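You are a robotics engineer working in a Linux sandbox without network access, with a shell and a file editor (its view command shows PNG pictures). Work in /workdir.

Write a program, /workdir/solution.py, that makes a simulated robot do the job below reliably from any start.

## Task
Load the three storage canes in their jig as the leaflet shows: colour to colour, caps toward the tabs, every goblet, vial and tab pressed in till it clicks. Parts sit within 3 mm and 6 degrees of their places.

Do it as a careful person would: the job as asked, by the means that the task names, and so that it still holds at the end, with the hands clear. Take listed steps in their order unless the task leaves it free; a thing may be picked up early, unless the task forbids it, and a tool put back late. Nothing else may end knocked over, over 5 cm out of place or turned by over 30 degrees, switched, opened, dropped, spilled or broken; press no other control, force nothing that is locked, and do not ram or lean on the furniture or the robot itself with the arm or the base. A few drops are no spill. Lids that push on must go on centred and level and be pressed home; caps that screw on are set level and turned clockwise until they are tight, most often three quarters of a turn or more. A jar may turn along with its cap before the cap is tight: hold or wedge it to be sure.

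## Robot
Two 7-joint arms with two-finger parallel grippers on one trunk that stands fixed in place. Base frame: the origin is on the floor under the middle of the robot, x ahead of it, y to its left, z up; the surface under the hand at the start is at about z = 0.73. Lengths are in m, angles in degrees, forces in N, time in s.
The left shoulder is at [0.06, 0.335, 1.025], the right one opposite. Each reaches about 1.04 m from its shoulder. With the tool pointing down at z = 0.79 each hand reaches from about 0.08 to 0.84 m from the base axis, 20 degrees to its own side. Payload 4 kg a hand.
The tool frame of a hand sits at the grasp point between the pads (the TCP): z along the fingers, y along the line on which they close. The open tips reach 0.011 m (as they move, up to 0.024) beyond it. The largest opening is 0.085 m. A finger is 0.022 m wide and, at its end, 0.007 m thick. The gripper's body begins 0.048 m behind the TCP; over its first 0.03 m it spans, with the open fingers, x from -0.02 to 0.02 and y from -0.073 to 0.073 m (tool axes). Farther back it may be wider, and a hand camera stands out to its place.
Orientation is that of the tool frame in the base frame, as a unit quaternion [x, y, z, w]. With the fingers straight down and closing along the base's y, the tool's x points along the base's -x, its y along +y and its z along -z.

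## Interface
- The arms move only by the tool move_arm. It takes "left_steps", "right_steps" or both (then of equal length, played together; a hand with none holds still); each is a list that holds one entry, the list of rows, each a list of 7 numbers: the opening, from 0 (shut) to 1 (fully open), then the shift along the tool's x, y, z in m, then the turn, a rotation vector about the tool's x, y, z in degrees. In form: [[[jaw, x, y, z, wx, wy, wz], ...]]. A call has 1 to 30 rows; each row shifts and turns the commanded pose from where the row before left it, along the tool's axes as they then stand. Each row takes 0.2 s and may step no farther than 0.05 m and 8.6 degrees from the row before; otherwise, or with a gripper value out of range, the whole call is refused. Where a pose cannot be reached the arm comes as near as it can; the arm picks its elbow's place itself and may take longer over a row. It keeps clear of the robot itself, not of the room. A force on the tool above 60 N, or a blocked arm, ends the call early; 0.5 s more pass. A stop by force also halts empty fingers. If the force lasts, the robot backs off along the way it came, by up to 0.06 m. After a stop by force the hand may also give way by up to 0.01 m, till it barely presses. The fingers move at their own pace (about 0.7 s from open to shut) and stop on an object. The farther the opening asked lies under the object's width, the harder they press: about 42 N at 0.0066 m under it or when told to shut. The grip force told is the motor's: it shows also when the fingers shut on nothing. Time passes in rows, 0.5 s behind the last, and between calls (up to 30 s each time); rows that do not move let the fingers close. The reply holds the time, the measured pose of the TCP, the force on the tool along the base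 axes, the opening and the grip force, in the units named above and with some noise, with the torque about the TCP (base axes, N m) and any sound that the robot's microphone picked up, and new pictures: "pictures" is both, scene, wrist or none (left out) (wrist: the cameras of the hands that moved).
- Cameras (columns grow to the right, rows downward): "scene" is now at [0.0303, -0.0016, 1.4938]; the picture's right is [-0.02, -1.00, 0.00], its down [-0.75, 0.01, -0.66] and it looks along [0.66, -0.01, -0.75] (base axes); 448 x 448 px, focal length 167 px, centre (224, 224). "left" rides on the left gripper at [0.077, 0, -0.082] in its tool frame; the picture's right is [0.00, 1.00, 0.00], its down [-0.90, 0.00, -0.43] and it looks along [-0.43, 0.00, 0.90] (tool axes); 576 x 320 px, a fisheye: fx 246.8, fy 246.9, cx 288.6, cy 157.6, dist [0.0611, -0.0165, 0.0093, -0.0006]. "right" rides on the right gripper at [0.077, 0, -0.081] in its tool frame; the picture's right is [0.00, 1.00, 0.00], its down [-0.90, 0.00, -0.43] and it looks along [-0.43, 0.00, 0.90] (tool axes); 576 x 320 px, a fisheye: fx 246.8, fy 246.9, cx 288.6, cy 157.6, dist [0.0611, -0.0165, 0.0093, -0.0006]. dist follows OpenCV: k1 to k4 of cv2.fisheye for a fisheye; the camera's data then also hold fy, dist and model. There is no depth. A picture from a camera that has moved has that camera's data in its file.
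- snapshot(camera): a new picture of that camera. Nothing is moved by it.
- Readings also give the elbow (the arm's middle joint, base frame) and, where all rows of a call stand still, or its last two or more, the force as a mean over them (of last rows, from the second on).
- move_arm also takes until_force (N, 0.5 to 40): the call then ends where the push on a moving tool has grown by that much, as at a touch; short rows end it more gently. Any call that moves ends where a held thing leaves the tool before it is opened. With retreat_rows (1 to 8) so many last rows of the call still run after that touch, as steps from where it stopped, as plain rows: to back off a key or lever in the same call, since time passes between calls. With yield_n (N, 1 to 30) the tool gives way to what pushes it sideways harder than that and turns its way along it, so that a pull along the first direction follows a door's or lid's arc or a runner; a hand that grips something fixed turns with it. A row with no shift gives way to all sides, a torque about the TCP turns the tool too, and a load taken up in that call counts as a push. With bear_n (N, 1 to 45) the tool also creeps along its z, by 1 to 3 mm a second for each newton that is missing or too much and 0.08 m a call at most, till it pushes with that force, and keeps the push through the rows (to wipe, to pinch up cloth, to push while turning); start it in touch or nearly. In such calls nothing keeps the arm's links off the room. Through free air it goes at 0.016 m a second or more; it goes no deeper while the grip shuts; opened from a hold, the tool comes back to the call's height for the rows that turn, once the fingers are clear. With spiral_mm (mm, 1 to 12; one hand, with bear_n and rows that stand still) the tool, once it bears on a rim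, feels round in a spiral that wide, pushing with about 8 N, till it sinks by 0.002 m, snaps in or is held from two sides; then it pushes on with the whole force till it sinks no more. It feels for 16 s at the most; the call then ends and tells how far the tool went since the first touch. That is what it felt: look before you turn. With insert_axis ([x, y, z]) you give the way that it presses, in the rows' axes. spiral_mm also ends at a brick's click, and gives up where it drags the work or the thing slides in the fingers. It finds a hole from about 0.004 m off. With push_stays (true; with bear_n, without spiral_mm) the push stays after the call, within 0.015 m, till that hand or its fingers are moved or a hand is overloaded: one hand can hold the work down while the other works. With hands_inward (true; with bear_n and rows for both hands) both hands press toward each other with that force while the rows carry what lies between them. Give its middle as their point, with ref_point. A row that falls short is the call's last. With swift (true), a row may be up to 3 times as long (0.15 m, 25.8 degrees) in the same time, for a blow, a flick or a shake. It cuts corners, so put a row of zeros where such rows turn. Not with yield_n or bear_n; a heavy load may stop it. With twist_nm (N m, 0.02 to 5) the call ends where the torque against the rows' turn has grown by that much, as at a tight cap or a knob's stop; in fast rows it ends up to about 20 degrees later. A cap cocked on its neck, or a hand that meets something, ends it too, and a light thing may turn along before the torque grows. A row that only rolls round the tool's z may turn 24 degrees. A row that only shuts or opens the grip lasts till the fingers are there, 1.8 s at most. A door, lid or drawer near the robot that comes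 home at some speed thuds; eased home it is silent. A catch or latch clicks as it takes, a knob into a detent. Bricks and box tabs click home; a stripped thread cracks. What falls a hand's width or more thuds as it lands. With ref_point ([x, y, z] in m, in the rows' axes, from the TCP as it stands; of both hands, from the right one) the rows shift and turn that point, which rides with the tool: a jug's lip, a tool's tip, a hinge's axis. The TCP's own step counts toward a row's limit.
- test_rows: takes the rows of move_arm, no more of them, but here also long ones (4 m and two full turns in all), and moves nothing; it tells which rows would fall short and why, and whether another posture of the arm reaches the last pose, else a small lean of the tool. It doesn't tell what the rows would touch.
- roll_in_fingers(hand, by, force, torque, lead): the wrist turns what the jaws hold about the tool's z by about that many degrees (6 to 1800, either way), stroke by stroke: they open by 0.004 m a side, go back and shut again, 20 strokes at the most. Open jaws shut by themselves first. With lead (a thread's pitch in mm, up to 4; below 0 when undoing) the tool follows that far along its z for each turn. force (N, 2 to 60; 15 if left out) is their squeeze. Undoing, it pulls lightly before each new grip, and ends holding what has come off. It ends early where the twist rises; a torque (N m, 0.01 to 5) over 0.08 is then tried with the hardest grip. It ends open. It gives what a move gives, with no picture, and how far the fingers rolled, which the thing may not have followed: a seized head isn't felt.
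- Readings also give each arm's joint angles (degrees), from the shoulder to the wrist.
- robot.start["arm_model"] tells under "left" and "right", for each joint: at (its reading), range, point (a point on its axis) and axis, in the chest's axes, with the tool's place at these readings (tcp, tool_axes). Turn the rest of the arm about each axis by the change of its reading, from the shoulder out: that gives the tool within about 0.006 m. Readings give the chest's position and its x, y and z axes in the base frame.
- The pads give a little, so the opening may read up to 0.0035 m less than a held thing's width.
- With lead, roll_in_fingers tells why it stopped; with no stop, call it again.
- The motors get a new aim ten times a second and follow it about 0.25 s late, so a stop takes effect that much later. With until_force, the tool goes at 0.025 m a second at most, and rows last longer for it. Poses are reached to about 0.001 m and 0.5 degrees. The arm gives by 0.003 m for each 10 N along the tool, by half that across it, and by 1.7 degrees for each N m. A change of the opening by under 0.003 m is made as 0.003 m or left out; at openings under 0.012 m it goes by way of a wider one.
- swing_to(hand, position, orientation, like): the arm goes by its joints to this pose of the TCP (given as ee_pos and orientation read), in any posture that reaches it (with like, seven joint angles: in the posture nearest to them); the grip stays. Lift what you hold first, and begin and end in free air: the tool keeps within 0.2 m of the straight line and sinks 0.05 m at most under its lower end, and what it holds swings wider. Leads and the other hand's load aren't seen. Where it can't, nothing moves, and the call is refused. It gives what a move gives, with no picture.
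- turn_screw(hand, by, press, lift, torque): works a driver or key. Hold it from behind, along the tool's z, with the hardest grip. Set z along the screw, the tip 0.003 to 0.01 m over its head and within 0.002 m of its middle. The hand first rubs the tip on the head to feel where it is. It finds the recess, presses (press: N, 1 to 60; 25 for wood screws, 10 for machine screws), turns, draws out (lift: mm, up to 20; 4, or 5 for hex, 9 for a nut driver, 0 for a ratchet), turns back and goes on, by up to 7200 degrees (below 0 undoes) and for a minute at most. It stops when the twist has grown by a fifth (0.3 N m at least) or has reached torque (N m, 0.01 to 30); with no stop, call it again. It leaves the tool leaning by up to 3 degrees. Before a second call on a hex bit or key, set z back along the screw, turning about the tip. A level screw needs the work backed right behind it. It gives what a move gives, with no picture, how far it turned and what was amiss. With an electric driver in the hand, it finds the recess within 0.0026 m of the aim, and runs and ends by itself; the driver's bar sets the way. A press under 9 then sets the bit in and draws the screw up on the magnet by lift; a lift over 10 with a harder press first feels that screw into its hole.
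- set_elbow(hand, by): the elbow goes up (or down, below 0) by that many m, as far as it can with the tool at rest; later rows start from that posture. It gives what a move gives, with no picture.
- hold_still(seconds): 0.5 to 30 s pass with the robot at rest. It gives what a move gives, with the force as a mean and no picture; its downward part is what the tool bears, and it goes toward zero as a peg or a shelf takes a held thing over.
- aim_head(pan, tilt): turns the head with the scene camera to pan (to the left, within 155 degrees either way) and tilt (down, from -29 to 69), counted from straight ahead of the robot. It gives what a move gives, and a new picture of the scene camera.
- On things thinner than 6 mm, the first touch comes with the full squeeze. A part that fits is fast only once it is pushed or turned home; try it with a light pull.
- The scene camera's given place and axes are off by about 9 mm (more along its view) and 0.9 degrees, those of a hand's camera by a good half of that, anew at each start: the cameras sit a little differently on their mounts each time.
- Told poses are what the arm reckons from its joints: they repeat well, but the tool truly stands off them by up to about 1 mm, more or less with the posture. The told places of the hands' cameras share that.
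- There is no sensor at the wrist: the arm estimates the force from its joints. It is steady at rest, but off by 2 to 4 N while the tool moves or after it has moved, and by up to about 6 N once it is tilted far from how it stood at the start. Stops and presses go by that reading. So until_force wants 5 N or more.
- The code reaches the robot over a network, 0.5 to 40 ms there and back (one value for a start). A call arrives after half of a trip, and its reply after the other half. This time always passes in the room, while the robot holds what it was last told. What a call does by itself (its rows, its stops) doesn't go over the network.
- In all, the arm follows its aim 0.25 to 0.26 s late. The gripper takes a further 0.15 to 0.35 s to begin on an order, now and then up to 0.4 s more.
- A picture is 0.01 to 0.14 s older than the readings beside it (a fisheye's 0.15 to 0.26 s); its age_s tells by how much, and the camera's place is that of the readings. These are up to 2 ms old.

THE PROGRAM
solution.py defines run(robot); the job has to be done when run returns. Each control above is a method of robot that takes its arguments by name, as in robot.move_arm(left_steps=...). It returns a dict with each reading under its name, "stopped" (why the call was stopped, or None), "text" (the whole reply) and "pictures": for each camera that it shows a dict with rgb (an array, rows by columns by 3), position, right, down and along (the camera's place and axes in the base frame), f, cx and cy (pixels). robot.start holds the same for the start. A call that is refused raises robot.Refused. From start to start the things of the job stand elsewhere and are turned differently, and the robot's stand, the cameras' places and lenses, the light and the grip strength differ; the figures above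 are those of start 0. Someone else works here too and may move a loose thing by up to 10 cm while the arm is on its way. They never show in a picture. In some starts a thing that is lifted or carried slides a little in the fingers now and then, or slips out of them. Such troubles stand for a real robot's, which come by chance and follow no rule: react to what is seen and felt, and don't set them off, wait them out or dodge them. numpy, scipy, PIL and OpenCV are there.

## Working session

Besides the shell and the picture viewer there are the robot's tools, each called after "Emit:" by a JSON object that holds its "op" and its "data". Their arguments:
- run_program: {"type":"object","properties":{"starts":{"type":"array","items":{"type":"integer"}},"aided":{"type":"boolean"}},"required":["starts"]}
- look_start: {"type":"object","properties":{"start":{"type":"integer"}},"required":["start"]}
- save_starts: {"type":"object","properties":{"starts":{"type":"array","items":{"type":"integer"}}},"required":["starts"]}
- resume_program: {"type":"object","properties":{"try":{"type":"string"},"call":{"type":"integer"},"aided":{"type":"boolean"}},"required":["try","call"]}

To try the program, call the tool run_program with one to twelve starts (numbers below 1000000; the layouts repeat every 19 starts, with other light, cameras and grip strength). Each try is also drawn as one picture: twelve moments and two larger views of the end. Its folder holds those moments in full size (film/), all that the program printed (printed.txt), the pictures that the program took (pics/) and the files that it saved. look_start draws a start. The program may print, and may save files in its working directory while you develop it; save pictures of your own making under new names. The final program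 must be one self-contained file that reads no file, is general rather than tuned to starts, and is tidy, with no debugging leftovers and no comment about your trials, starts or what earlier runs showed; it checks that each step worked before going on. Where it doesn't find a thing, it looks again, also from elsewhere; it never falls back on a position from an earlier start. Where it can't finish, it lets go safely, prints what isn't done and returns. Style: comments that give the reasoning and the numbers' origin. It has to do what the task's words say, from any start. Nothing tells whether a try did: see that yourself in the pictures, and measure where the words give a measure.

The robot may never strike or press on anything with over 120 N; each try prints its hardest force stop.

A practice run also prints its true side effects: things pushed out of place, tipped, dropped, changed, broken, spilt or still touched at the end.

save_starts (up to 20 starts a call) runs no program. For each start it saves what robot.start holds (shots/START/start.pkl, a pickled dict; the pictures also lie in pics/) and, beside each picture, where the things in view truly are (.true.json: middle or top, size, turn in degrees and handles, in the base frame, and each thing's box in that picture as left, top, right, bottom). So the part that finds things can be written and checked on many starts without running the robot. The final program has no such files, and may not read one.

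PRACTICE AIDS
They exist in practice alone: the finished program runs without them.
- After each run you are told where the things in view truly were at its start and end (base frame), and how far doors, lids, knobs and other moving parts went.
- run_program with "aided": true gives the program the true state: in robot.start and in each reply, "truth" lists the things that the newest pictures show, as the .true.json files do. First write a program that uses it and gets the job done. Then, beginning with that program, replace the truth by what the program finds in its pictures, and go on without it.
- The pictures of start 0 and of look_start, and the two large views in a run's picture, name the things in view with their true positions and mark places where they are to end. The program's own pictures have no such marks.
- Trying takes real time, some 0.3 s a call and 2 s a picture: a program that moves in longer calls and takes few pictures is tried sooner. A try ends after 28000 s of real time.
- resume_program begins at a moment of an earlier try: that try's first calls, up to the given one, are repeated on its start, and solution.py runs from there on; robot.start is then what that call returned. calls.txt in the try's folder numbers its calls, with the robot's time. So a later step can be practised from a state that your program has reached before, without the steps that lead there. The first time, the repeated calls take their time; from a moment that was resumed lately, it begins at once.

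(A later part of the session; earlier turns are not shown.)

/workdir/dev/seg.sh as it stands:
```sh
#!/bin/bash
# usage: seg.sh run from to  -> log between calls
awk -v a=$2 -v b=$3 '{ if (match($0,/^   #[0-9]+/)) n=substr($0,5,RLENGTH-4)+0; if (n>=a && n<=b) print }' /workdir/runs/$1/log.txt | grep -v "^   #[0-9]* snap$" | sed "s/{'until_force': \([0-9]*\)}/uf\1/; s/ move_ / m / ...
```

```bash
cd /workdir; for r in 015_start37 015_start3; do echo $r; grep -E "=====|TROUBLE|END|landed|refused|<< best|<< drag|^sits" runs/$r/log.txt | grep -v "^X" | cut -c1-150 | sed 's/ (.*cpu)//; s/>> handle ===========/==/; s/ tool .*//' | awk '{printf "%s%s", (/^==/ ? "\n" : " | "), $0}' | sed 's/<< best //g; s/  */ /g; s/ypr \[[^]]*\]//g' | cut -c1-330; grep -E "^held|^seat" runs/$r/log.txt | tail -8; grep "^X" runs/$r/log.txt | awk '{printf "%s%s", (/trial/ ? "\n" : " "), substr($0,3)}' | sed "s/  */ /g; s/'chest axes[^']*', //; s/'head pan[^']*', //" | cut -c1-420; done
```

```text
015_start37

== green vial [632.7 1.7 744.5]  seat None call 71 | left bench cost 7.2 grasp 2.2 w47.0 open59.0 slant 0>0 | left bench cost 6.9 grasp 2.2 w47.0 open59.0 slant 0>0 | >> put_aside TROUBLE | >> lose TROUBLE | >> search TROUBLE green vial
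== blue cane [706.7 -89. 738.6]  seat 0 call 104 | left bench cost 7.2 grasp 1.3 w10.0 open22.0 slant 40>34 | left bench cost 7.4 grasp 1.5 w10.0 open22.0 slant 40>34
== blue cane [447.9 71. 730. ]  seat 0 call 132 | left SEAT cost 0.5 grasp 0.1 w16.4 open28.4 slant 0>0 | left bench cost 6.4 grasp 0.8 w10.0 open22.0 slant 19>55
== blue cane [348.1 111.2 730. ]  seat 0 call 160 | left SEAT cost 0.5 grasp 0.1 w16.4 open28.4 slant 0>0 | left SEAT cost 0.7 grasp 0.5 w16.4 open28.4 slant 1>0 | landed 0.0 | sits blue cane q0.58 miss 1.7 [-0.7 -0.01 0.17] rot [-0.77 0.54 -0. ]
== blue vial [893.3 207. 736. ]  seat -10 call 202 | left bench cost 12.0 grasp 7.3 w12.4 open34.3 slant 39>40 | left bench cost 12.1 grasp 7.3 w12.4 open34.3 slant 39>40 | << drag None
== blue vial [789.4 371.1 735.2]  seat -10 call 229 | left bench cost 5.7 grasp 0.7 w12.4 open24.4 slant 7>10 | left SEAT cost 2.3 grasp 1.2 w12.4 open20.4 slant 10>0 | landed 1.2
== blue tab [ 646.4 -232.1 734.6]  seat 131.2 call 270 | right bench cost 14.4 grasp 3.9 w16.0 open21.0 slant 3>3 | right bench cost 12.5 grasp 2.9 w16.0 open28.0 slant 11>11
== blue tab [448.5 90.5 736. ]  seat 131.2 call 296 | right bench cost 6.7 grasp 0.7 w16.0 open28.0 slant 20>54 | right bench cost 5.7 grasp 0.3 w16.0 open28.0 slant 12>55
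== blue tab [348.1 -29.7 738.5]  seat 131.2 call 323 | right SEAT cost 0.3 grasp 0.0 w16.0 open28.0 slant 0>0 | right SEAT cost 0.2 grasp 0.0 w16.0 open28.0 slant 0>0 | landed 7.3 | landed 7.5 | landed 1.6 | END calls 469 pictures 78 real 777 cpu 156
held 0.60 [-0.11  0.07  0.16] rot [ 0.01 -0.12  0.04]
held 0.62 [-0.14  0.11  0.21] rot [ 0.03 -0.13  0.04]
seat 0.76 [ 0.06 -0.34  0.  ] rot [-0.  0. -0.]
seat 0.75 [ 0.07 -0.38  0.  ] rot [-0.    0.    0.04]
held 0.59 [-0.11 -0.04  0.09] rot [-0.01 -0.08  0.01]
held 0.58 [-0.09 -0.13  0.13] rot [-0.08 -0.07  0.03]
seat 0.76 [-0.  -0.3  0. ] rot [ 0.    0.   -0.03]
seat 0.70 [ 0.01 -0.42  0.  ] rot [ 0.  0. -0.]

trial 0 0 26 [-0.03 0.04 25.79] 15 [ 0.16 -0.56 14.79] landed [-0.04 -0.26 7.59] ['stopped in row 2 (right hand): it sank and bears again, or is held from two sides; the commanded pose is now the measured one'] stopped in row 2 (right hand): it sank and bears again, or is held from two sides; the commanded pose is now the measured one spiral [-2.53 0.35 -0.21] rest [-2.43 0.55 -0.21] up [-2.03 0.85 25.49]
trial 1.3 0 26 [ 1.36 -0.26 26.49] 15 [ 1.47 0.44 14.99] landed [1.57 0.14 7.29] ['stopped in row 2 (right hand): it sank and bears again, or is held from two sides; the commanded pose is now the measured one'] stopped in row 2 (right hand): it sank and bears again, or is held from two sides; the commanded pose is now the measured one spiral [-3.24 -1.35 -0.21] rest [-3.34 -1.05 -0.21] up [-3.64 -0.55 25.59]
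trial -1.3 0 26 [-0.74 -1.16 25.39] 15 [-0.94 -0.16 14.79] landed [-1.23 0.04 1.59] up [-0.94 -0.16 27.99]
trial 0 1.3 26 [ 0.07 1.04 25.79] 15 [ 0.17 1.14 15.19] landed [-0.73 0.54 1.79] up [-0.03 1.74 28.39]
trial 0 -1.3 26 [ 0.36 -1.26 25.99] 15 [ 0.06 -1.56 14.99] landed [-0.94 -0.86 1.89] up [ 0.06 -1.66 27.99]
trial 1.2 1.2 26 [ 1.07 0.94 25.59] 15 [ 1.67 1.44 14.89] landed [1.47 1.34 7.49] ['stopped in row 2 (right hand): it sank and bears again, or is held from two sides; the commanded pose is now the measured one'] stopped in row 2 (right hand): it sank and bears again, or is held from two sides; the commanded pose is now the measured one spiral [-3.34 -0.95 -0.51] rest [-3.24 -0.75 -0.41] up [-3.24 -0.95 25.29]
trial -1.2 -1.2 26 [-1.24 -1.46 25.99] 15 [-1.34 -1.46 14.89] landed [-1.74 -0.95 1.59] up [-0.94 -1.56 27.89]
trial 2 0 26 [ 1.66 -0.16 25.69] 15 [ 1.76 -0.36 14.79] landed [2.27 0.53 7.39] ['stopped in row 2 (right hand): it sank and bears again, or is held from two sides; the commanded pose is now the measured one'] stopped in row 2 (right hand): it sank and bears again, or is held from two sides; the commanded pose is now the measured one spiral [-2.34 -1.25 -0.51] rest [-2.54 -1.05 -0.51] up [-2.34 -0.65 25.69]
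trial 0.6 0 26 [ 0.46 -0.26 25.69] 15 [ 0.76 -0.26 15.19] landed [0.57 0.44 7.49] ['stopped in row 2 (right hand): it sank and bears again, or is held from two sides; the commanded pose is now the measured one'] stopped in row 2 (right hand): it sank and bears again, or is held from two sides; the commanded pose is now the measured one spiral [-3.24 -1.05 -0.71] rest [-3.34 -0.85 -0.61] up [-3.34 -1.35 25.29]
trial -0.6 0 26 [-0.34 -0.36 25.29] 15 [-1.03 -0.06 15.19] landed [-1.03 0.14 7.09] ['stopped in row 2 (right hand): it sank and bears again, or is held from two sides; the commanded pose is now the measured one'] stopped in row 2 (right hand): it sank and bears again, or is held from two sides; the commanded pose is now the measured one spiral [-1.63 0.35 -0.61] rest [-1.63 0.35 -0.61] up [-1.73 0.05 25.09]
trial 0 0.6 26 [-0.34 -0.16 25.69] 15 [-0.03 -0.06 14.59] landed [-0.93 0.34 1.79] up [ 0.47 1.04 27.49]
trial 0 -0.6 26 [ 0.16 -1.06 25.99] 15 [-0.24 -0.66 14.39] landed [-0.94 -0.76 1.79] up [ 0.46 -0.86 27.89]
trial 0 0 26 [ 0.36 -0.46 25.99] 15 [ 0.16 -0.16 14.79] landed [-1.03 0.14 1.69] up [ 0.06 -0.16 27.89]
015_start3

== blue cane [680. -49.6 742.8]  seat 0 call 71 | left SEAT cost 0.6 grasp 0.2 w16.4 open28.4 slant 9>9 | left SEAT cost 0.6 grasp 0.2 w16.4 open28.4 slant 9>9 | landed 0.7 | sits blue cane q0.65 miss 1.1 [ 0.23 -0.27 -0.62] rot [ 1.14 0.06 -0.2 ]
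== blue tab [ 461.1 -404.2 735. ]  seat 131.2 call 112 | left bench cost 8.5 grasp 3.3 w16.0 open28.0 slant 36>42 | left bench cost 7.9 grasp 2.6 w16.0 open28.0 slant 40>42 | << pick TROUBLE
== blue tab [ 459.1 -405.2 736.1]  seat 131.2 call 129 | right bench cost 8.4 grasp 0.6 w16.0 open28.0 slant 20>54 | right bench cost 7.2 grasp 0.9 w16.0 open28.0 slant 19>54
== blue tab [317.5 -10.2 738.5]  seat 131.2 call 164 | right SEAT cost 0.3 grasp 0.0 w16.0 open28.0 slant 0>0 | right SEAT cost 0.2 grasp 0.0 w16.0 open28.0 slant 2>0 | landed 0.7 | END calls 288 pictures 51 real 554 cpu 112
held 0.64 [ 0.42  0.23 -0.27] rot [0.02 0.15 0.06]
held 0.59 [ 0.42  0.25 -0.29] rot [0.05 0.15 0.02]
seat 0.79 [-0.43 -0.07  0.  ] rot [-0.    0.   -0.03]
seat 0.45 [-0.43 -0.22  0.  ] rot [-0.    0.   -0.03]
held 0.62 [0.22 0.01 0.1 ] rot [ 0.   -0.05 -0.01]
held 0.50 [0.37 0.02 0.07] rot [-0.01 -0.01 -0.01]
seat 0.74 [-0.39 -0.21  0.  ] rot [ 0.    0.   -0.05]
seat 0.79 [-0.38  0.11  0.  ] rot [ 0.    0.   -0.12]

trial 0 0 26 [ 0.82 -0.07 25.63] 15 [ 0.62 0.43 14.43] landed [-0.28 0.44 1.43] up [ 0.02 0.23 26.83]
trial 1.3 0 26 [ 1.12 -0.47 25.93] 15 [ 1.62 0.03 14.33] landed [1.62 0.63 8.53] ['stopped in row 2 (right hand): it sank and bears again, or is held from two sides; the commanded pose is now the measured one'] stopped in row 2 (right hand): it sank and bears again, or is held from two sides; the commanded pose is now the measured one spiral [-2.98 -0.86 0.53] rest [-2.98 -0.56 0.43] up [-2.68 -0.56 26.03]
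trial -1.3 0 26 [-1.28 0.44 25.13] 15 [-1.28 -0.26 15.23] landed [-1.18 0.24 1.13] up [-0.88 -0.26 27.33]
trial 0 1.3 26 [ 0.22 2.13 25.43] 15 [-0.28 1.44 15.03] landed [-0.18 1.94 8.23] ['stopped in row 2 (right hand): it sank and bears again, or is held from two sides; the commanded pose is now the measured one'] stopped in row 2 (right hand): it sank and bears again, or is held from two sides; the commanded pose is now the measured one spiral [-0.38 -1.06 0.53] rest [-0.38 -0.96 0.53] up [ 0.12 -0.67 26.33]
trial 0 -1.3 26 [ 0.22 -1.17 25.13] 15 [ 0.32 -1.27 15.13] landed [-0.28 -1.16 1.83] up [ 0.22 -0.97 27.53]
trial 1.2 1.2 26 [ 0.82 1.33 25.73] 15 [ 1.32 0.73 15.23] landed [1.12 1.03 8.53] ['stopped in row 2 (right hand): it sank and bears again, or is held from two sides; the commanded pose is now the measured one'] stopped in row 2 (right hand): it sank and bears again, or is held from two sides; the commanded pose is now the measured one spiral [-2.78 -0.46 0.53] rest [-2.78 -0.26 0.53] up [-3.28 -0.56 25.93]
trial -1.2 -1.2 26 [-0.28 -0.56 25.33] 15 [-0.78 -0.76 15.43] landed [-0.78 -1.06 1.53] up [-1.58 -1.36 27.63]
trial 2 0 26 [ 2.02 -0.57 26.13] 15 [ 1.52 -0.07 15.03] landed [1.72 0.63 8.43] ['stopped in row 2 (right hand): it sank and bears again, or is held from two sides; the commanded pose is now the measured one'] stopped in row 2 (right hand): it sank and bears again, or is held from two sides; the commanded pose is now the measured one spiral [-2.88 -0.96 0.53] rest [-2.88 -0.76 0.53] up [-2.58 -0.26 25.63]
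trial 0.6 0 26 [ 0.12 0.03 26.23] 15 [ 0.82 -0.47 14.63] landed [0.62 0.23 8.33] ['stopped in row 2 (right hand): it sank and bears again, or is held from two sides; the commanded pose is now the measured one'] stopped in row 2 (right hand): it sank and bears again, or is held from two sides; the commanded pose is now the measured one spiral [-3.28 -1.06 0.33] rest [-3.18 -0.86 0.33] up [-2.98 -0.76 26.33]
trial -0.6 0 26 [-0.38 0.44 25.63] 15 [-0.98 0.04 15.33] landed [-1.18 0.24 1.53] up [-0.58 -0.06 27.83]
trial 0 0.6 26 [-0.08 0.43 25.73] 15 [ 0.02 1.23 15.33] landed [-0.18 0.84 7.73] ['chest position: [-0.0001, 0.0, 1.0249]', 'head pan, tilt: [-0.3, 61.6]'] None spiral [-0.98 -0.16 0.03] rest [-1.08 -0.26 0.03] up [-2.28 -2.66 21.13]
trial 0 -0.6 26 [ 0.52 0.23 25.13] 15 [ 0.02 -0.17 14.53] landed [-0.38 -0.46 1.93] up [-0.18 -0.36 27.53]
trial 0 0 26 [ 0.12 0.13 25.83] 15 [ 0.22 -0.17 15.23] landed [0.32 0.23 8.23] ['stopped in row 2 (right hand): it sank and bears again, or is held from two sides; the commanded pose is now the measured one'] stopped in row 2 (right hand): it sank and bears again, or is held from two sides; the commanded pose is now the measured one spiral [-1.58 0.34 0.63] rest [-1.78 0.44 0.63] up [-2.08 0.84 26.13]
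```

```bash
cd /workdir && dev/seg.sh 015_start3 112 140 190; dev/seg.sh 015_start37 113 143 170 | grep -v "swing"; dev/seg.sh 015_start37 211 229 170
```

```text
sits blue cane q0.65 miss 1.1 [ 0.23 -0.27 -0.62] rot [ 1.14 0.06 -0.2 ]
<< sits True Seat(kind='cane', colour=1, x=0, z=0)
>> handle =========== blue tab [ 461.1 -404.2 735. ] ypr [ 30.8 84.2 -50.9] seat 131.2 call 112
<< best left bench cost 8.5 grasp 3.3 w16.0 open28.0 slant 36>42 tool [ 461. -392.1 759.3] ypr [-101.7 -36.2 -174.5] (3s cpu)
 #113 swing l t191 [ 350.1 -311.1 813.4] F [-1.3, 1.9, -2.6] w 0.026 
 #114 m l t192 [ 350.4 -311.1 813.2] F [-1.42, 1.85, -2.58] w 0.026 
 #116 swing l t194 [ 438.5 -373.5 811.6] F [-3.1, 0.9, -2.2] w 0.026 
 #117 m l t195 [ 438.3 -373.5 812.1] F [-3.17, 0.95, -2.1] w 0.026 
 #119 swing l t197 [ 495. -321.8 839.3] F [-1.1, 0.8, -1.5] w 0.026 
 #120 swing l t200 [ 540.9 -323.6 815.3] F [-1.2, 0.7, -0.3] w 0.026 
 #121 m l t200 [ 541.9 -323.5 815.4] F [-1.17, 0.56, -0.06] w 0.026 
<< refit True 3 views q0.83 [ 459.1 -405.2 736.1] ypr [-14.4 87.4 -94.7] (1s cpu)
<< best left bench cost 7.9 grasp 2.6 w16.0 open28.0 slant 40>42 tool [ 460.4 -391.6 758.1] ypr [-101.9 -40.2 -176.6] (5s cpu)
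 #123 m l t208 [ 541.8 -323.6 815.5] F [-1.06, 0.56, 0.09] w 0.038 
 #124 m l t209 [ 541.8 -323.6 815.5] F [-1.06, 0.56, 0.09] w 0.028 
 #125 swing l t212 [ 462.5 -372. 826.4] F [-0.7, 2.9, -2.2] w 0.028 
 #126 m l t215 [ 463.1 -373.2 781.4] F [-1.9, 2.2, -1.4] w 0.028 uf9 
 #127 m l t216 [ 463.1 -373.2 781.7] F [-1.94, 2.19, -1.55] w 0.028 
last look 0.00 [ 0. -0. -0.] rot [0. 0. 0.]
 #129 m l t217 [ 463.5 -373.5 826.5] F [-1.0, 2.7, -2.4] w 0.028 
<< pick TROUBLE
>> handle =========== blue tab [ 459.1 -405.2 736.1] ypr [-14.4 87.4 -94.7] seat 131.2 call 129
<< best right bench cost 8.4 grasp 0.6 w16.0 open28.0 slant 20>54 tool [ 459.1 -398.7 759. ] ypr [ 79.4 20.2 177.2] (5s cpu)
 #130 swing l t226 [ 359.6 550.2 1049.6] F [0.7, -0.5, -0.5] w 0.028 
 #131 swing r t230 [ 528.7 -449.3 834.5] F [-0.3, 0.4, -0.7] w 0.0852 
 #132 m r t231 [ 528.7 -449.1 834.7] F [-0.35, 0.26, -0.86] w 0.0852 
 #134 swing r t233 [ 462. -390.9 824. ] F [0.0, -0.1, 0.0] w 0.0852 
 #135 m r t234 [ 461.9 -391.4 824.2] F [0.34, -0.14, -0.06] w 0.0852 
 #137 swing r t236 [ 355.3 -426.6 830.5] F [0.0, 0.1, -1.0] w 0.0852 
 #138 m r t236 [ 355.5 -426.8 830.2] F [-0.2, -0.03, -1.1] w 0.0852 
<< refit True 3 views q0.76 [ 433.9 -347.8 735. ] ypr [-164.3 86.7 117. ] (8s cpu)
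 #140 swing r t246 [ 517.2 -420.7 823. ] F [-1.2, -0.1, 0.0] w 0.0852 
<< refit True 3 views q0.85 [706.8 -88.9 738.1] ypr [ 92.3 -0.1 -90.4] (1s cpu)
<< best left bench cost 7.4 grasp 1.5 w10.0 open22.0 slant 40>34 tool [ 688.7 -112.7 756.6] ypr [ 2.2 -40.4 -179.9] (10s cpu)
 #114 m l t217 [689.4 -23.2 799.9] F [-0.74, 1.4, 1.05] w 0.0221 
 #117 m l t224 [ 668.5 -114.3 779.1] F [-0.3, 2.0, 2.0] w 0.0221 uf9 
 #118 m l t224 [ 668.4 -114.2 779.4] F [-0.35, 2.06, 1.78] w 0.0221 
last look 0.90 [-0.21 -0.35 -0.29] rot [-0.03 0.03 -0.11]
 #120 m l t225 [ 671.2 -113.8 775.8] F [0.5, 0.6, 2.2] w 0.0221 
 #121 m l t227 [ 686.9 -113.7 756.1] F [-1.1, 2.8, 3.4] w 0.0221 uf7 
 #122 m l t228 [ 686.9 -113.8 756.3] F [-1.06, 2.7, 3.54] w 0.0099 
 #123 m l t230 [ 686.7 -113.4 770.9] F [-0.3, 1.1, 1.8] w 0.0099 uf30 
 #124 m l t231 [ 686.7 -113. 808.6] F [-0.3, 0.3, 1.0] w 0.0099 
<< pick ok
 #128 m l t246 [434.8 94.1 771. ] F [-0.7, 1.5, 3.0] w 0.0099 uf9 
 #129 m l t249 [434.2 94.1 761.5] F [-0.4, 2.0, 2.3] w 0.0099 uf6 ["stopped in row 8 (left hand): the force on the tool changed by as much as was asked; the commanded pos
 #130 m l t250 [434.3 94.2 761.5] F [-0.11, 1.87, 1.86] w 0.02 
 #131 m l t251 [422.4 94.5 777.5] F [0.0, 2.3, 0.9] w 0.02 
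 #132 m l t253 [423. 94.2 826.2] F [-0.9, 2.6, 1.4] w 0.02 
>> handle =========== blue cane [447.9 71. 730. ] ypr [-89.9 -0. 0. ] seat 0 call 132
<< best left SEAT cost 0.5 grasp 0.1 w16.4 open28.4 slant 0>0 tool [447.8 94. 755.5] ypr [ -89.9 -0. -180. ]
 #134 m l t261 [477.9 191.9 818. ] F [-0.2, 1.32, -0.73] w 0.02 
 #137 m l t263 [418.2 101.9 817.8] F [0.91, 2.06, 0.38] w 0.02 
 #140 m l t265 [477.7 12. 818. ] F [0.4, 0.71, 0.66] w 0.02 
<< refit True 3 views q0.83 [453.9 70.9 738.1] ypr [-90.6 0.1 89.3] (1s cpu)
<< best left bench cost 6.4 grasp 0.8 w10.0 open22.0 slant 19>55 tool [436.8 94. 762.9] ypr [179.4 19.3 179.9] (17s cpu)
 #142 m l t284 [477.7 12. 818. ] F [0.44, 0.76, 0.71] w 0.032 
 #143 m l t286 [477.7 12. 818. ] F [0.44, 0.76, 0.71] w 0.0221 
<< refit True 3 views q0.83 [893.4 207.3 737.1] ypr [-67.8 0.6 -0.2]
<< best left bench cost 12.1 grasp 7.3 w12.4 open34.3 slant 39>40 tool [882.7 218.3 758.4] ypr [ -45.8 -39.4 -180. ] (2s cpu)
<< drag None
 #212 m l t376 [871.2 294.6 818. ] F [0.28, 1.0, 1.59] w 0.0339 
 #213 swing l t379 [869.7 232.2 825.1] F [-0.8, 3.1, 1.1] w 0.0339 
 #214 m l t381 [868.8 230.4 780.6] F [0.8, 3.0, 2.0] w 0.0339 uf9 
 #215 m l t382 [868.8 230.4 781.4] F [0.79, 2.96, 1.95] w 0.0339 
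last look 0.91 [-0.2 -0.45 0.13] rot [-0.03 0.32 -0.14]
 #217 m l t383 [871.2 228.2 777.3] F [-0.3, 2.7, 1.7] w 0.0339 
 #218 m l t384 [882.2 216.7 757.4] F [-0.4, 3.5, 1.9] w 0.0339 uf7 
 #219 m l t386 [882.1 216.6 758.5] F [-0.33, 2.94, 2.47] w 0.0125 
 #220 m l t387 [882.1 216.8 772.9] F [-0.9, 2.6, 0.7] w 0.0125 uf30 
 #221 m l t389 [882.8 216.8 809.9] F [-1.0, 3.9, 1.2] w 0.0125 
<< pick ok
 #222 swing l t390 [848. 214.9 836.4] F [-0.5, 2.2, 1.2] w 0.0125 
 #223 swing l t394 [409.9 17.5 830.9] F [0.3, 2.3, -0.2] w 0.0125 
 #224 swing l t396 [406.7 6.1 809.2] F [-1.6, 2.4, 1.0] w 0.0125 
 #225 m l t398 [406. 6.2 772.5] F [-0.4, 3.0, 1.8] w 0.0125 uf9 
 #226 m l t400 [406.4 5.9 758.2] F [-0.8, 3.3, 4.8] w 0.0125 uf6 
 #227 m l t401 [406.3 6. 756.5] F [-0.16, 2.52, 2.96] w 0.0224 
 #228 m l t402 [406.4 19.2 772.7] F [-0.7, 1.9, 1.3] w 0.0224 
 #229 m l t404 [406.8 18.8 825.5] F [-0.3, 1.7, 1.2] w 0.0224 
>> handle =========== blue vial [789.4 371.1 735.2] ypr [69. 2.2 0.2] seat -10 call 229
<< best left bench cost 5.7 grasp 0.7 w12.4 open24.4 slant 7>10 tool [782.5 353. 757.2] ypr [-111. 7.8 180. ] (2s cpu)
```

```bash
cd /workdir && wc -l dev/src/*.py && cat dev/mk.sh && cat dev/src/i_job.py
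```

```text
    82 dev/src/a_basics.py
    89 dev/src/b_shapes.py
   145 dev/src/c_models.py
   267 dev/src/d_vision.py
   238 dev/src/e_arm.py
   339 dev/src/f_finding.py
   367 dev/src/g_grasps.py
   230 dev/src/h_bench.py
   335 dev/src/i_job.py
  2092 total
#!/bin/bash
# usage: mk.sh 'python statements' [extra files]  -> solution.py with development hooks
cd /workdir; st="$1"; shift; cat dev/src/*.py dev/hooks.py dev/trace.py "$@" > solution.py; echo "$st" >> solution.py; python3 -m pyflakes solution.py 2>/dev/null | grep -v "imported but\|redefinition\|never used" ; python3 -c "compile(open('/workdir/solution.py').read(),'s','exec')"


# ---------------------------------------------------------------- handling the parts

TOUCH = 7           # N that end a guarded move; the force estimate wanders by 4 N in motion
GRIP_PUSH = 35      # N through the grip at most; mostly the part slides in the fingers before that
TIP_PUSH = 48       # N with the fingertips: push fits take up to 45 N, the arm stops at 60 N
# A held part may slide along the pads and turn between them, and do nothing else (tool's axes).
IN_HAND = spread((3, 0.5, 2), (0.7, 4, 0.7))
TAB_IN_HAND = spread((2, 0.5, 1), 0.5)      # too little of a held tab shows to measure its turn
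CANE_PLAY = spread((0.5, 0.5, 0.01), (0.01, 0.01, 0.15))    # of a cane in its two pockets


def yaw_of(tool):
    return heading(-tool[:3, 0])


class Loader:
    """Works through the leaflet, one handling at a time, each planned from fresh pictures."""

    def __init__(self, bench):
        self.bench = bench
        self.tries = collections.Counter()

    def planner(self, part, seat):
        place = None if seat is None else self.bench.seat_pose(seat)
        return Planner(self.bench.room, self.bench.scene(part), part, place)

    def holds(self, arm, grasp):
        """The opening reads up to 3.5 mm under a held part's width."""
        return -5 * MM < arm.width - grasp.width < 2.5 * MM

    def rise(self, arm, load=NO_LOAD):
        return arm.move(self.bench.room.hover_over(arm.aim, arm.width, load), step=0.01)

    def go_over(self, arm, tool, load=NO_LOAD):
        room = self.bench.room
        return arm.travel(room, room.hover_over(tool, arm.width, load), load)

    def pick(self, arm, part, grasp):
        """Takes a part and lifts it. Gives the grasp as it was made, or None with the hand empty."""
        arm.set_jaw(grasp.opening)
        if not self.go_over(arm, backed_off(grasp.tool)):
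            part.failures.append(grasp.tool)
            return None
        if arm.move(backed_off(grasp.tool), step=0.005, until_force=TOUCH + 2):
            # A last look shows whether the part is still there, and takes out this posture's error.
            frame, quality = fit(*part.item, [arm.look()], spread(1, 1), self.bench.scene(part))
            tool = frame @ inverse(part.frame) @ grasp.tool
            log("last look", "%.2f" % quality, es(inverse(grasp.tool) @ tool))
            if quality > 0.3 and distance_between(tool, grasp.tool) < 3 * MM:
                arm.move(backed_off(tool, 0.025))
                arm.move(tool, step=0.004, until_force=TOUCH)
                if distance_between(arm.tool, tool) < 1.5 * MM:
                    arm.set_jaw(0)
                    grasp = grasp._replace(grip=grasp.grip @ inverse(tool) @ arm.tool)
                    if (self.holds(arm, grasp) and arm.move_by(0.015 * Z, step=0.003, until_force=30)
                            and self.rise(arm, load_of(part, grasp)) and self.holds(arm, grasp)):
                        return grasp
                    if arm.width > 3 * MM and distance_between(arm.tool, tool) > 5 * MM:
                        arm.move(tool, step=0.004, until_force=TOUCH)   # held askew: back down with it
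                    arm.set_jaw(max(grasp.opening, arm.width + 4 * MM))
                arm.move(backed_off(arm.aim, 0.02))
        part.failures.append(grasp.tool)
        self.rise(arm)
        return None

    def let_go(self, arm, opening):
        arm.set_jaw(opening)
        arm.move(backed_off(arm.aim, 0.02), step=0.005)
        self.rise(arm)

    def set_down(self, arm, part, grasp, end):
        """Lowers a held part till it lands, at most 1 mm under a pose, and lets it go."""
        tool = end @ grasp.grip
        arm.move(shifted(tool, 0.015 * Z), step=0.005, until_force=TOUCH + 2) and arm.move(
            shifted(tool, -1 * MM * Z), step=0.002, until_force=TOUCH - 1)
        part.frame = settled(part, arm.tool @ inverse(grasp.grip))
        self.let_go(arm, grasp.width + RELEASE)

    def carry(self, arm, part, grasp, end):
        """Takes a held part to above a pose. Tells whether it is there, and still held."""
        return self.go_over(arm, end @ grasp.grip, load_of(part, grasp)) and self.holds(arm, grasp)

    def put_aside(self, arm, part, grasp):
        """Lays a held part on a free spot, else back where it was, else on whatever is below."""
        part.failures.append(grasp.tool)
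        result = self.planner(part, None).onto_bench(arm.side, grasp)
        for end in (result[1], part.frame) if result else (part.frame,):
            if self.holds(arm, grasp) and self.carry(arm, part, grasp, end):
                return self.set_down(arm, part, grasp, end)
        if not self.holds(arm, grasp):
            return self.lose(arm, part)
        return self.set_down(arm, part, grasp, settled(part, arm.tool @ inverse(grasp.grip)))

    def push(self, arm, limit, floor):
        """Pushes down in steps of some 4 N till a click, a limit in N or a floor; then eases off."""
        unloaded = arm.force
        for _ in range(20):
            load = arm.force - unloaded
            if arm.clicked or load[2] > limit or arm.tool[2, 3] < floor:
                break
            # The loaded arm also shoves sideways, which would cock the part; so it gives way there.
            arm.move_by(np.append(0.4 * load[:2], -2.5) * MM, rest=2)
        # The arm is a spring: at full load it would jump down as the fingers open.
        arm.move(blend(arm.aim, arm.tool, 2 / 3), rest=1)

    def press_home(self, arm, part):
        """Presses on a part that lies in its seat with the shut fingertips, till it clicks."""
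        top = part.frame[:3, 3] + Z * (part.shape.corners[:, 2].max() + fingertip(0.0))
        tool = laid(top, yaw_of(arm.aim)) @ DOWN
        arm.set_jaw(0)
        if arm.move(shifted(tool, 0.02 * Z)):
            arm.move(shifted(tool, 1.5 * MM * Z), step=0.003, until_force=TOUCH)
            if distance_between(arm.tool, tool) < 4.5 * MM:
                self.push(arm, TIP_PUSH, top[2] - 4 * MM)
        self.rise(arm)

    def measure_grip(self, part, grasp, views):
        """The tool's pose in a held part's frame as pictures show it, or None if they don't."""
        grips, sigma = [], TAB_IN_HAND if part.kind == "tab" else IN_HAND
        for view in views:
            held, quality = fit(part.shape, view.tool @ inverse(grasp.grip), [view], sigma,
                                self.bench.scene(part), (12, 8, 5, 3, 2), view.tool @ pose(0.02 * Z))
            grips.append((quality, inverse(held) @ view.tool))
            log("held", "%.2f" % quality, es(inverse(grasp.grip @ pose(0.02 * Z)) @ grips[-1][1] @ pose(0.02 * Z)))
        (worse, other), (quality, grip) = sorted(grips, key=lambda result: result[0])
        if worse > quality - 0.15:
            grip = blend(grip, other, 0.5)
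        # A tab that has slid may have turned as well, so it is better taken anew.
        slid = part.kind == "tab" and distance_between(inverse(grip), inverse(grasp.grip)) > 1.5 * MM
        return None if slid or quality < 0.3 else grip

    def measure_seat(self, part, seat, views):
        """The motion that takes a seat to where pictures show it: the jig's, then the cane's in it."""
        bench, motion = self.bench, np.eye(4)
        carriers = [(JIG, bench.jig, POSTURE_SPREAD)]
        if seat.kind != "cane":
            carriers.append((*bench.seated[Seat("cane", seat.colour, 0, 0)].item, CANE_PLAY))
        for shape, frame, sigma in carriers:
            others = [(other, motion @ place) for other, place in bench.scene(part) if other is not shape]
            seen, quality = fit(shape, motion @ frame, views, sigma, others, (6, 4, 3, 2),
                                bench.seat_pose(seat))
            if quality > 0.25:
                motion = seen @ inverse(frame)
            log("seat", "%.2f" % quality, es(inverse(bench.seat_pose(seat)) @ seen @ inverse(frame) @ bench.seat_pose(seat)))
        return motion

    def line_up(self, arm, part, grasp, end, seat):
        """Measures the held part and its seat in the same pictures, so that most errors cancel.

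        Beside the rail, the part has the bare plate behind it. Gives grip and end, or None.
        """
        views = []
        for aside in (23 * MM, -23 * MM):
            if not arm.move(shifted(end @ grasp.grip, 0.026 * Z + aside * self.bench.jig[:3, 1]),
                            step=0.012):
                return None
            views.append(arm.look())
        grip = self.measure_grip(part, grasp, views)
        if grip is None:
            return None
        fingers = apply(end @ grip, finger_sweep(grasp.width, grasp.width + RELEASE))
        if Obstacles(self.bench.scene(part)).clearance(fingers) < 0:    # it has slid too far
            return None
        for view in views:
            view.load = [(part.shape, view.tool @ inverse(grip))]
        return grip, self.measure_seat(part, seat, views) @ end

    def insert(self, arm, part, grasp, planned, seat):
        """Puts a held part into its seat; one that won't go in is put aside."""
        bench, blocked = self.bench, True
        for offset in (0, 0.9 * MM, -0.9 * MM):     # a tab's slot finds the blade from 0.5 mm off
            lined_up = self.line_up(arm, part, grasp, planned, seat)
            if lined_up is None or not self.holds(arm, grasp):
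                blocked = False
                break
            grasp, end = grasp._replace(grip=lined_up[0]), shifted(lined_up[1], offset * bench.jig[:3, 0])
            tool = end @ grasp.grip
            arm.sounds = ""
            arm.move(shifted(tool, 0.026 * Z), step=0.012)
            arm.move(shifted(tool, 0.015 * Z), rest=1)
            arm.move(shifted(tool, (-0.5 if seat.kind == "cane" else 1.5) * MM * Z), step=0.002,
                     until_force=TOUCH)
            # A part that is out of line lands on a clip, blade or block, 7 mm too high or more.
            log("landed", "%.1f" % ((arm.tool[2, 3] - tool[2, 3]) / MM))
            if arm.tool[2, 3] - tool[2, 3] < 4 * MM and self.holds(arm, grasp):
                return self.finish(arm, part, grasp, end, seat)
            arm.move(shifted(tool, 0.026 * Z), step=0.005)
        self.rise(arm, load_of(part, grasp))
        self.put_aside(arm, part, grasp)
        if blocked:     # something may lie in the seat, or its cane may have come out
            bench.inspect()
            bench.survey()
        return None

    def finish(self, arm, part, grasp, end, seat):
        """Presses a landed part in and lets it go. It counts as seated by its click, a cane by sight."""
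        bench = self.bench
        if seat.kind != "cane":
            self.push(arm, GRIP_PUSH, (end @ grasp.grip)[2, 3] - 3 * MM)
        self.let_go(arm, grasp.width + RELEASE)
        part.frame = end
        if seat.kind != "cane" and not arm.clicked:
            self.press_home(arm, part)
        bench.loose.remove(part)
        bench.seated[seat], part.frame = part, bench.seat_pose(seat)
        if not (bench.sits(seat, bench.close_views(arm.side, part, yaw_of(arm.aim)))
                if seat.kind == "cane" else arm.clicked):
            bench.loose.append(bench.seated.pop(seat))

    def lose(self, arm, part):
        """A part has slipped out: the arm stops where that happens, so the search begins below it."""
        part.frame = laid((*arm.tool[:2, 3], BENCH_Z + RADIUS * MM), heading(part.frame[:3, 0]))
        self.rise(arm)
        self.bench.search(arm.side, part)

    def drag(self, part, drag):
        arm = self.bench.take(drag.side)
        arm.set_jaw(0)
        if self.go_over(arm, drag.start):
            arm.move(shifted(drag.start, 2 * MM * Z), step=0.005, until_force=TOUCH)
            if distance_between(arm.tool, drag.start) < 4 * MM:
                press = -1.5 * MM * Z   # some 5 N
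                arm.move(shifted(drag.start, press), rest=1)
                arm.move(shifted(drag.finish, press), step=0.002, rest=2, until_force=20)
                arm.move_by(4 * MM * Z, step=0.001)
                part.frame, part.failures = drag.end, []
            self.rise(arm)

    def make_room(self, part, seat, risk):
        """Where no good grasp is free: moves a neighbour, or the part. Tells whether that helps."""
        bench = self.bench
        for other in bench.loose:
            if other is not part and other.shape.depth(
                    apply(inverse(other.frame) @ part.frame, part.shape.skin)).min() < 0.015:
                scene = [item for item in bench.scene(part) if item[1] is not other.frame]
                grasp = next(free_grasps(part, Obstacles(scene)), None)
                if grasp and grasp.cost < risk - 3 and self.planner(other, None).best(bench.both()):
                    self.handle(other, None, patient=False)
                    return True
        drag = self.planner(part, seat).drag([arm.side for arm in bench.both()])
        if drag and drag.cost < risk - 1:
            self.drag(part, drag)
            return True
        return False

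    def handle(self, part, seat, patient=True):
        """One handling of a part: toward a seat, or without one out of the way."""
        bench = self.bench
        plan = self.planner(part, seat).best(bench.both())
        side = plan.side if plan else "left" if part.frame[1, 3] > 0.1 else "right"
        # The arm that takes the part has to measure it itself, since each reckons a little differently.
        for arms in (bench.both(side), bench.both(side)[1:]):
            if not bench.examine(arms[0].side, part, yaw_of(plan.grasp.tool) if plan else -90):
                return bench.search(arms[0].side, part)
            plan = self.planner(part, seat).best(arms)
            if plan is None or plan.side == arms[0].side:
                break
        risk = plan.grasp.cost if plan else np.inf
        if (patient and risk > 5 and self.make_room(part, seat, risk)) or plan is None:
            return None
        arm = bench.take(plan.side)
        grasp = self.pick(arm, part, plan.grasp)
        if grasp is None:
            return None
        part.failures = []
        if not self.carry(arm, part, grasp, plan.end):
            return self.put_aside(arm, part, grasp)
        if plan.seated:
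            return self.insert(arm, part, grasp, plan.end, seat)
        return self.set_down(arm, part, grasp, plan.end)

    def next_handling(self):
        """The part to take next and its seat; a part of None has to be found first."""
        bench = self.bench
        for step in STEPS:
            seats = [seat for seat in step if seat not in bench.seated and self.tries[seat] < 12
                     and (seat.kind == "cane" or Seat("cane", seat.colour, 0, 0) in bench.seated)]
            if not seats:
                continue
            wanted = {seat[:2] for seat in seats}
            for part in bench.loose:
                key = part.kind, part.colour
                if key not in wanted and self.tries[key] < 12 and bench.on_jig(part):
                    self.tries[key] += 1
                    return part, None
            # What lies on the jig goes first; then from left to right, so arms change but once.
            pairs = [(part, seat) for seat in seats for part in bench.loose
                     if (part.kind, part.colour) == seat[:2]]
            part, seat = min(pairs, default=(None, seats[0]), key=lambda pair: (
                self.tries[pair[0]] // 4, not bench.on_jig(pair[0]), -round(pair[0].frame[1, 3], 2)))
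            self.tries[seat] += 1 if part else 6
            self.tries[part] += 1
            return part, seat
        return None, None

    def load(self):
        """Fills all seats that can be filled, then checks them by sight and mends what is amiss."""
        for _ in range(3):
            part, seat = self.next_handling()
            while part or seat:
                if part:
                    self.handle(part, seat)
                else:
                    self.bench.survey()
                part, seat = self.next_handling()
            self.bench.inspect()
            if len(self.bench.seated) == len(SEATS):
                break
            self.tries.clear()
            self.bench.survey()


def settled(part, frame):
    """The pose in which a part that is let go comes to rest on the bench."""
    if part.kind in ("goblet", "vial"):
        frame = laid(frame[:3, 3], heading(frame[:3, 0]))
    else:
        down = frame[:3, :3] @ lowest(frame[2, :3], X, Y, Z)
        frame = pose(frame[:3, 3]) @ turn(unit(np.cross(down, -Z)), angle_between(down, -Z)) @ pose(axes=frame[:3, :3])
    return shifted(frame, Z * (BENCH_Z - apply(frame, part.shape.corners)[:, 2].min()))


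def run(robot):
    bench = Bench(robot)
    if bench.locate_jig() and bench.survey(first=True):
        Loader(bench).load()
    else:
        print("The jig was not found.")
    if bench.working:
        bench.park(bench.working)
    for seat in SEATS:
        if seat not in bench.seated:
            print(f"Not done: the {COLOUR_NAME[seat.colour]} {seat.kind} at {seat.x:.0f} mm along its rail.")
```

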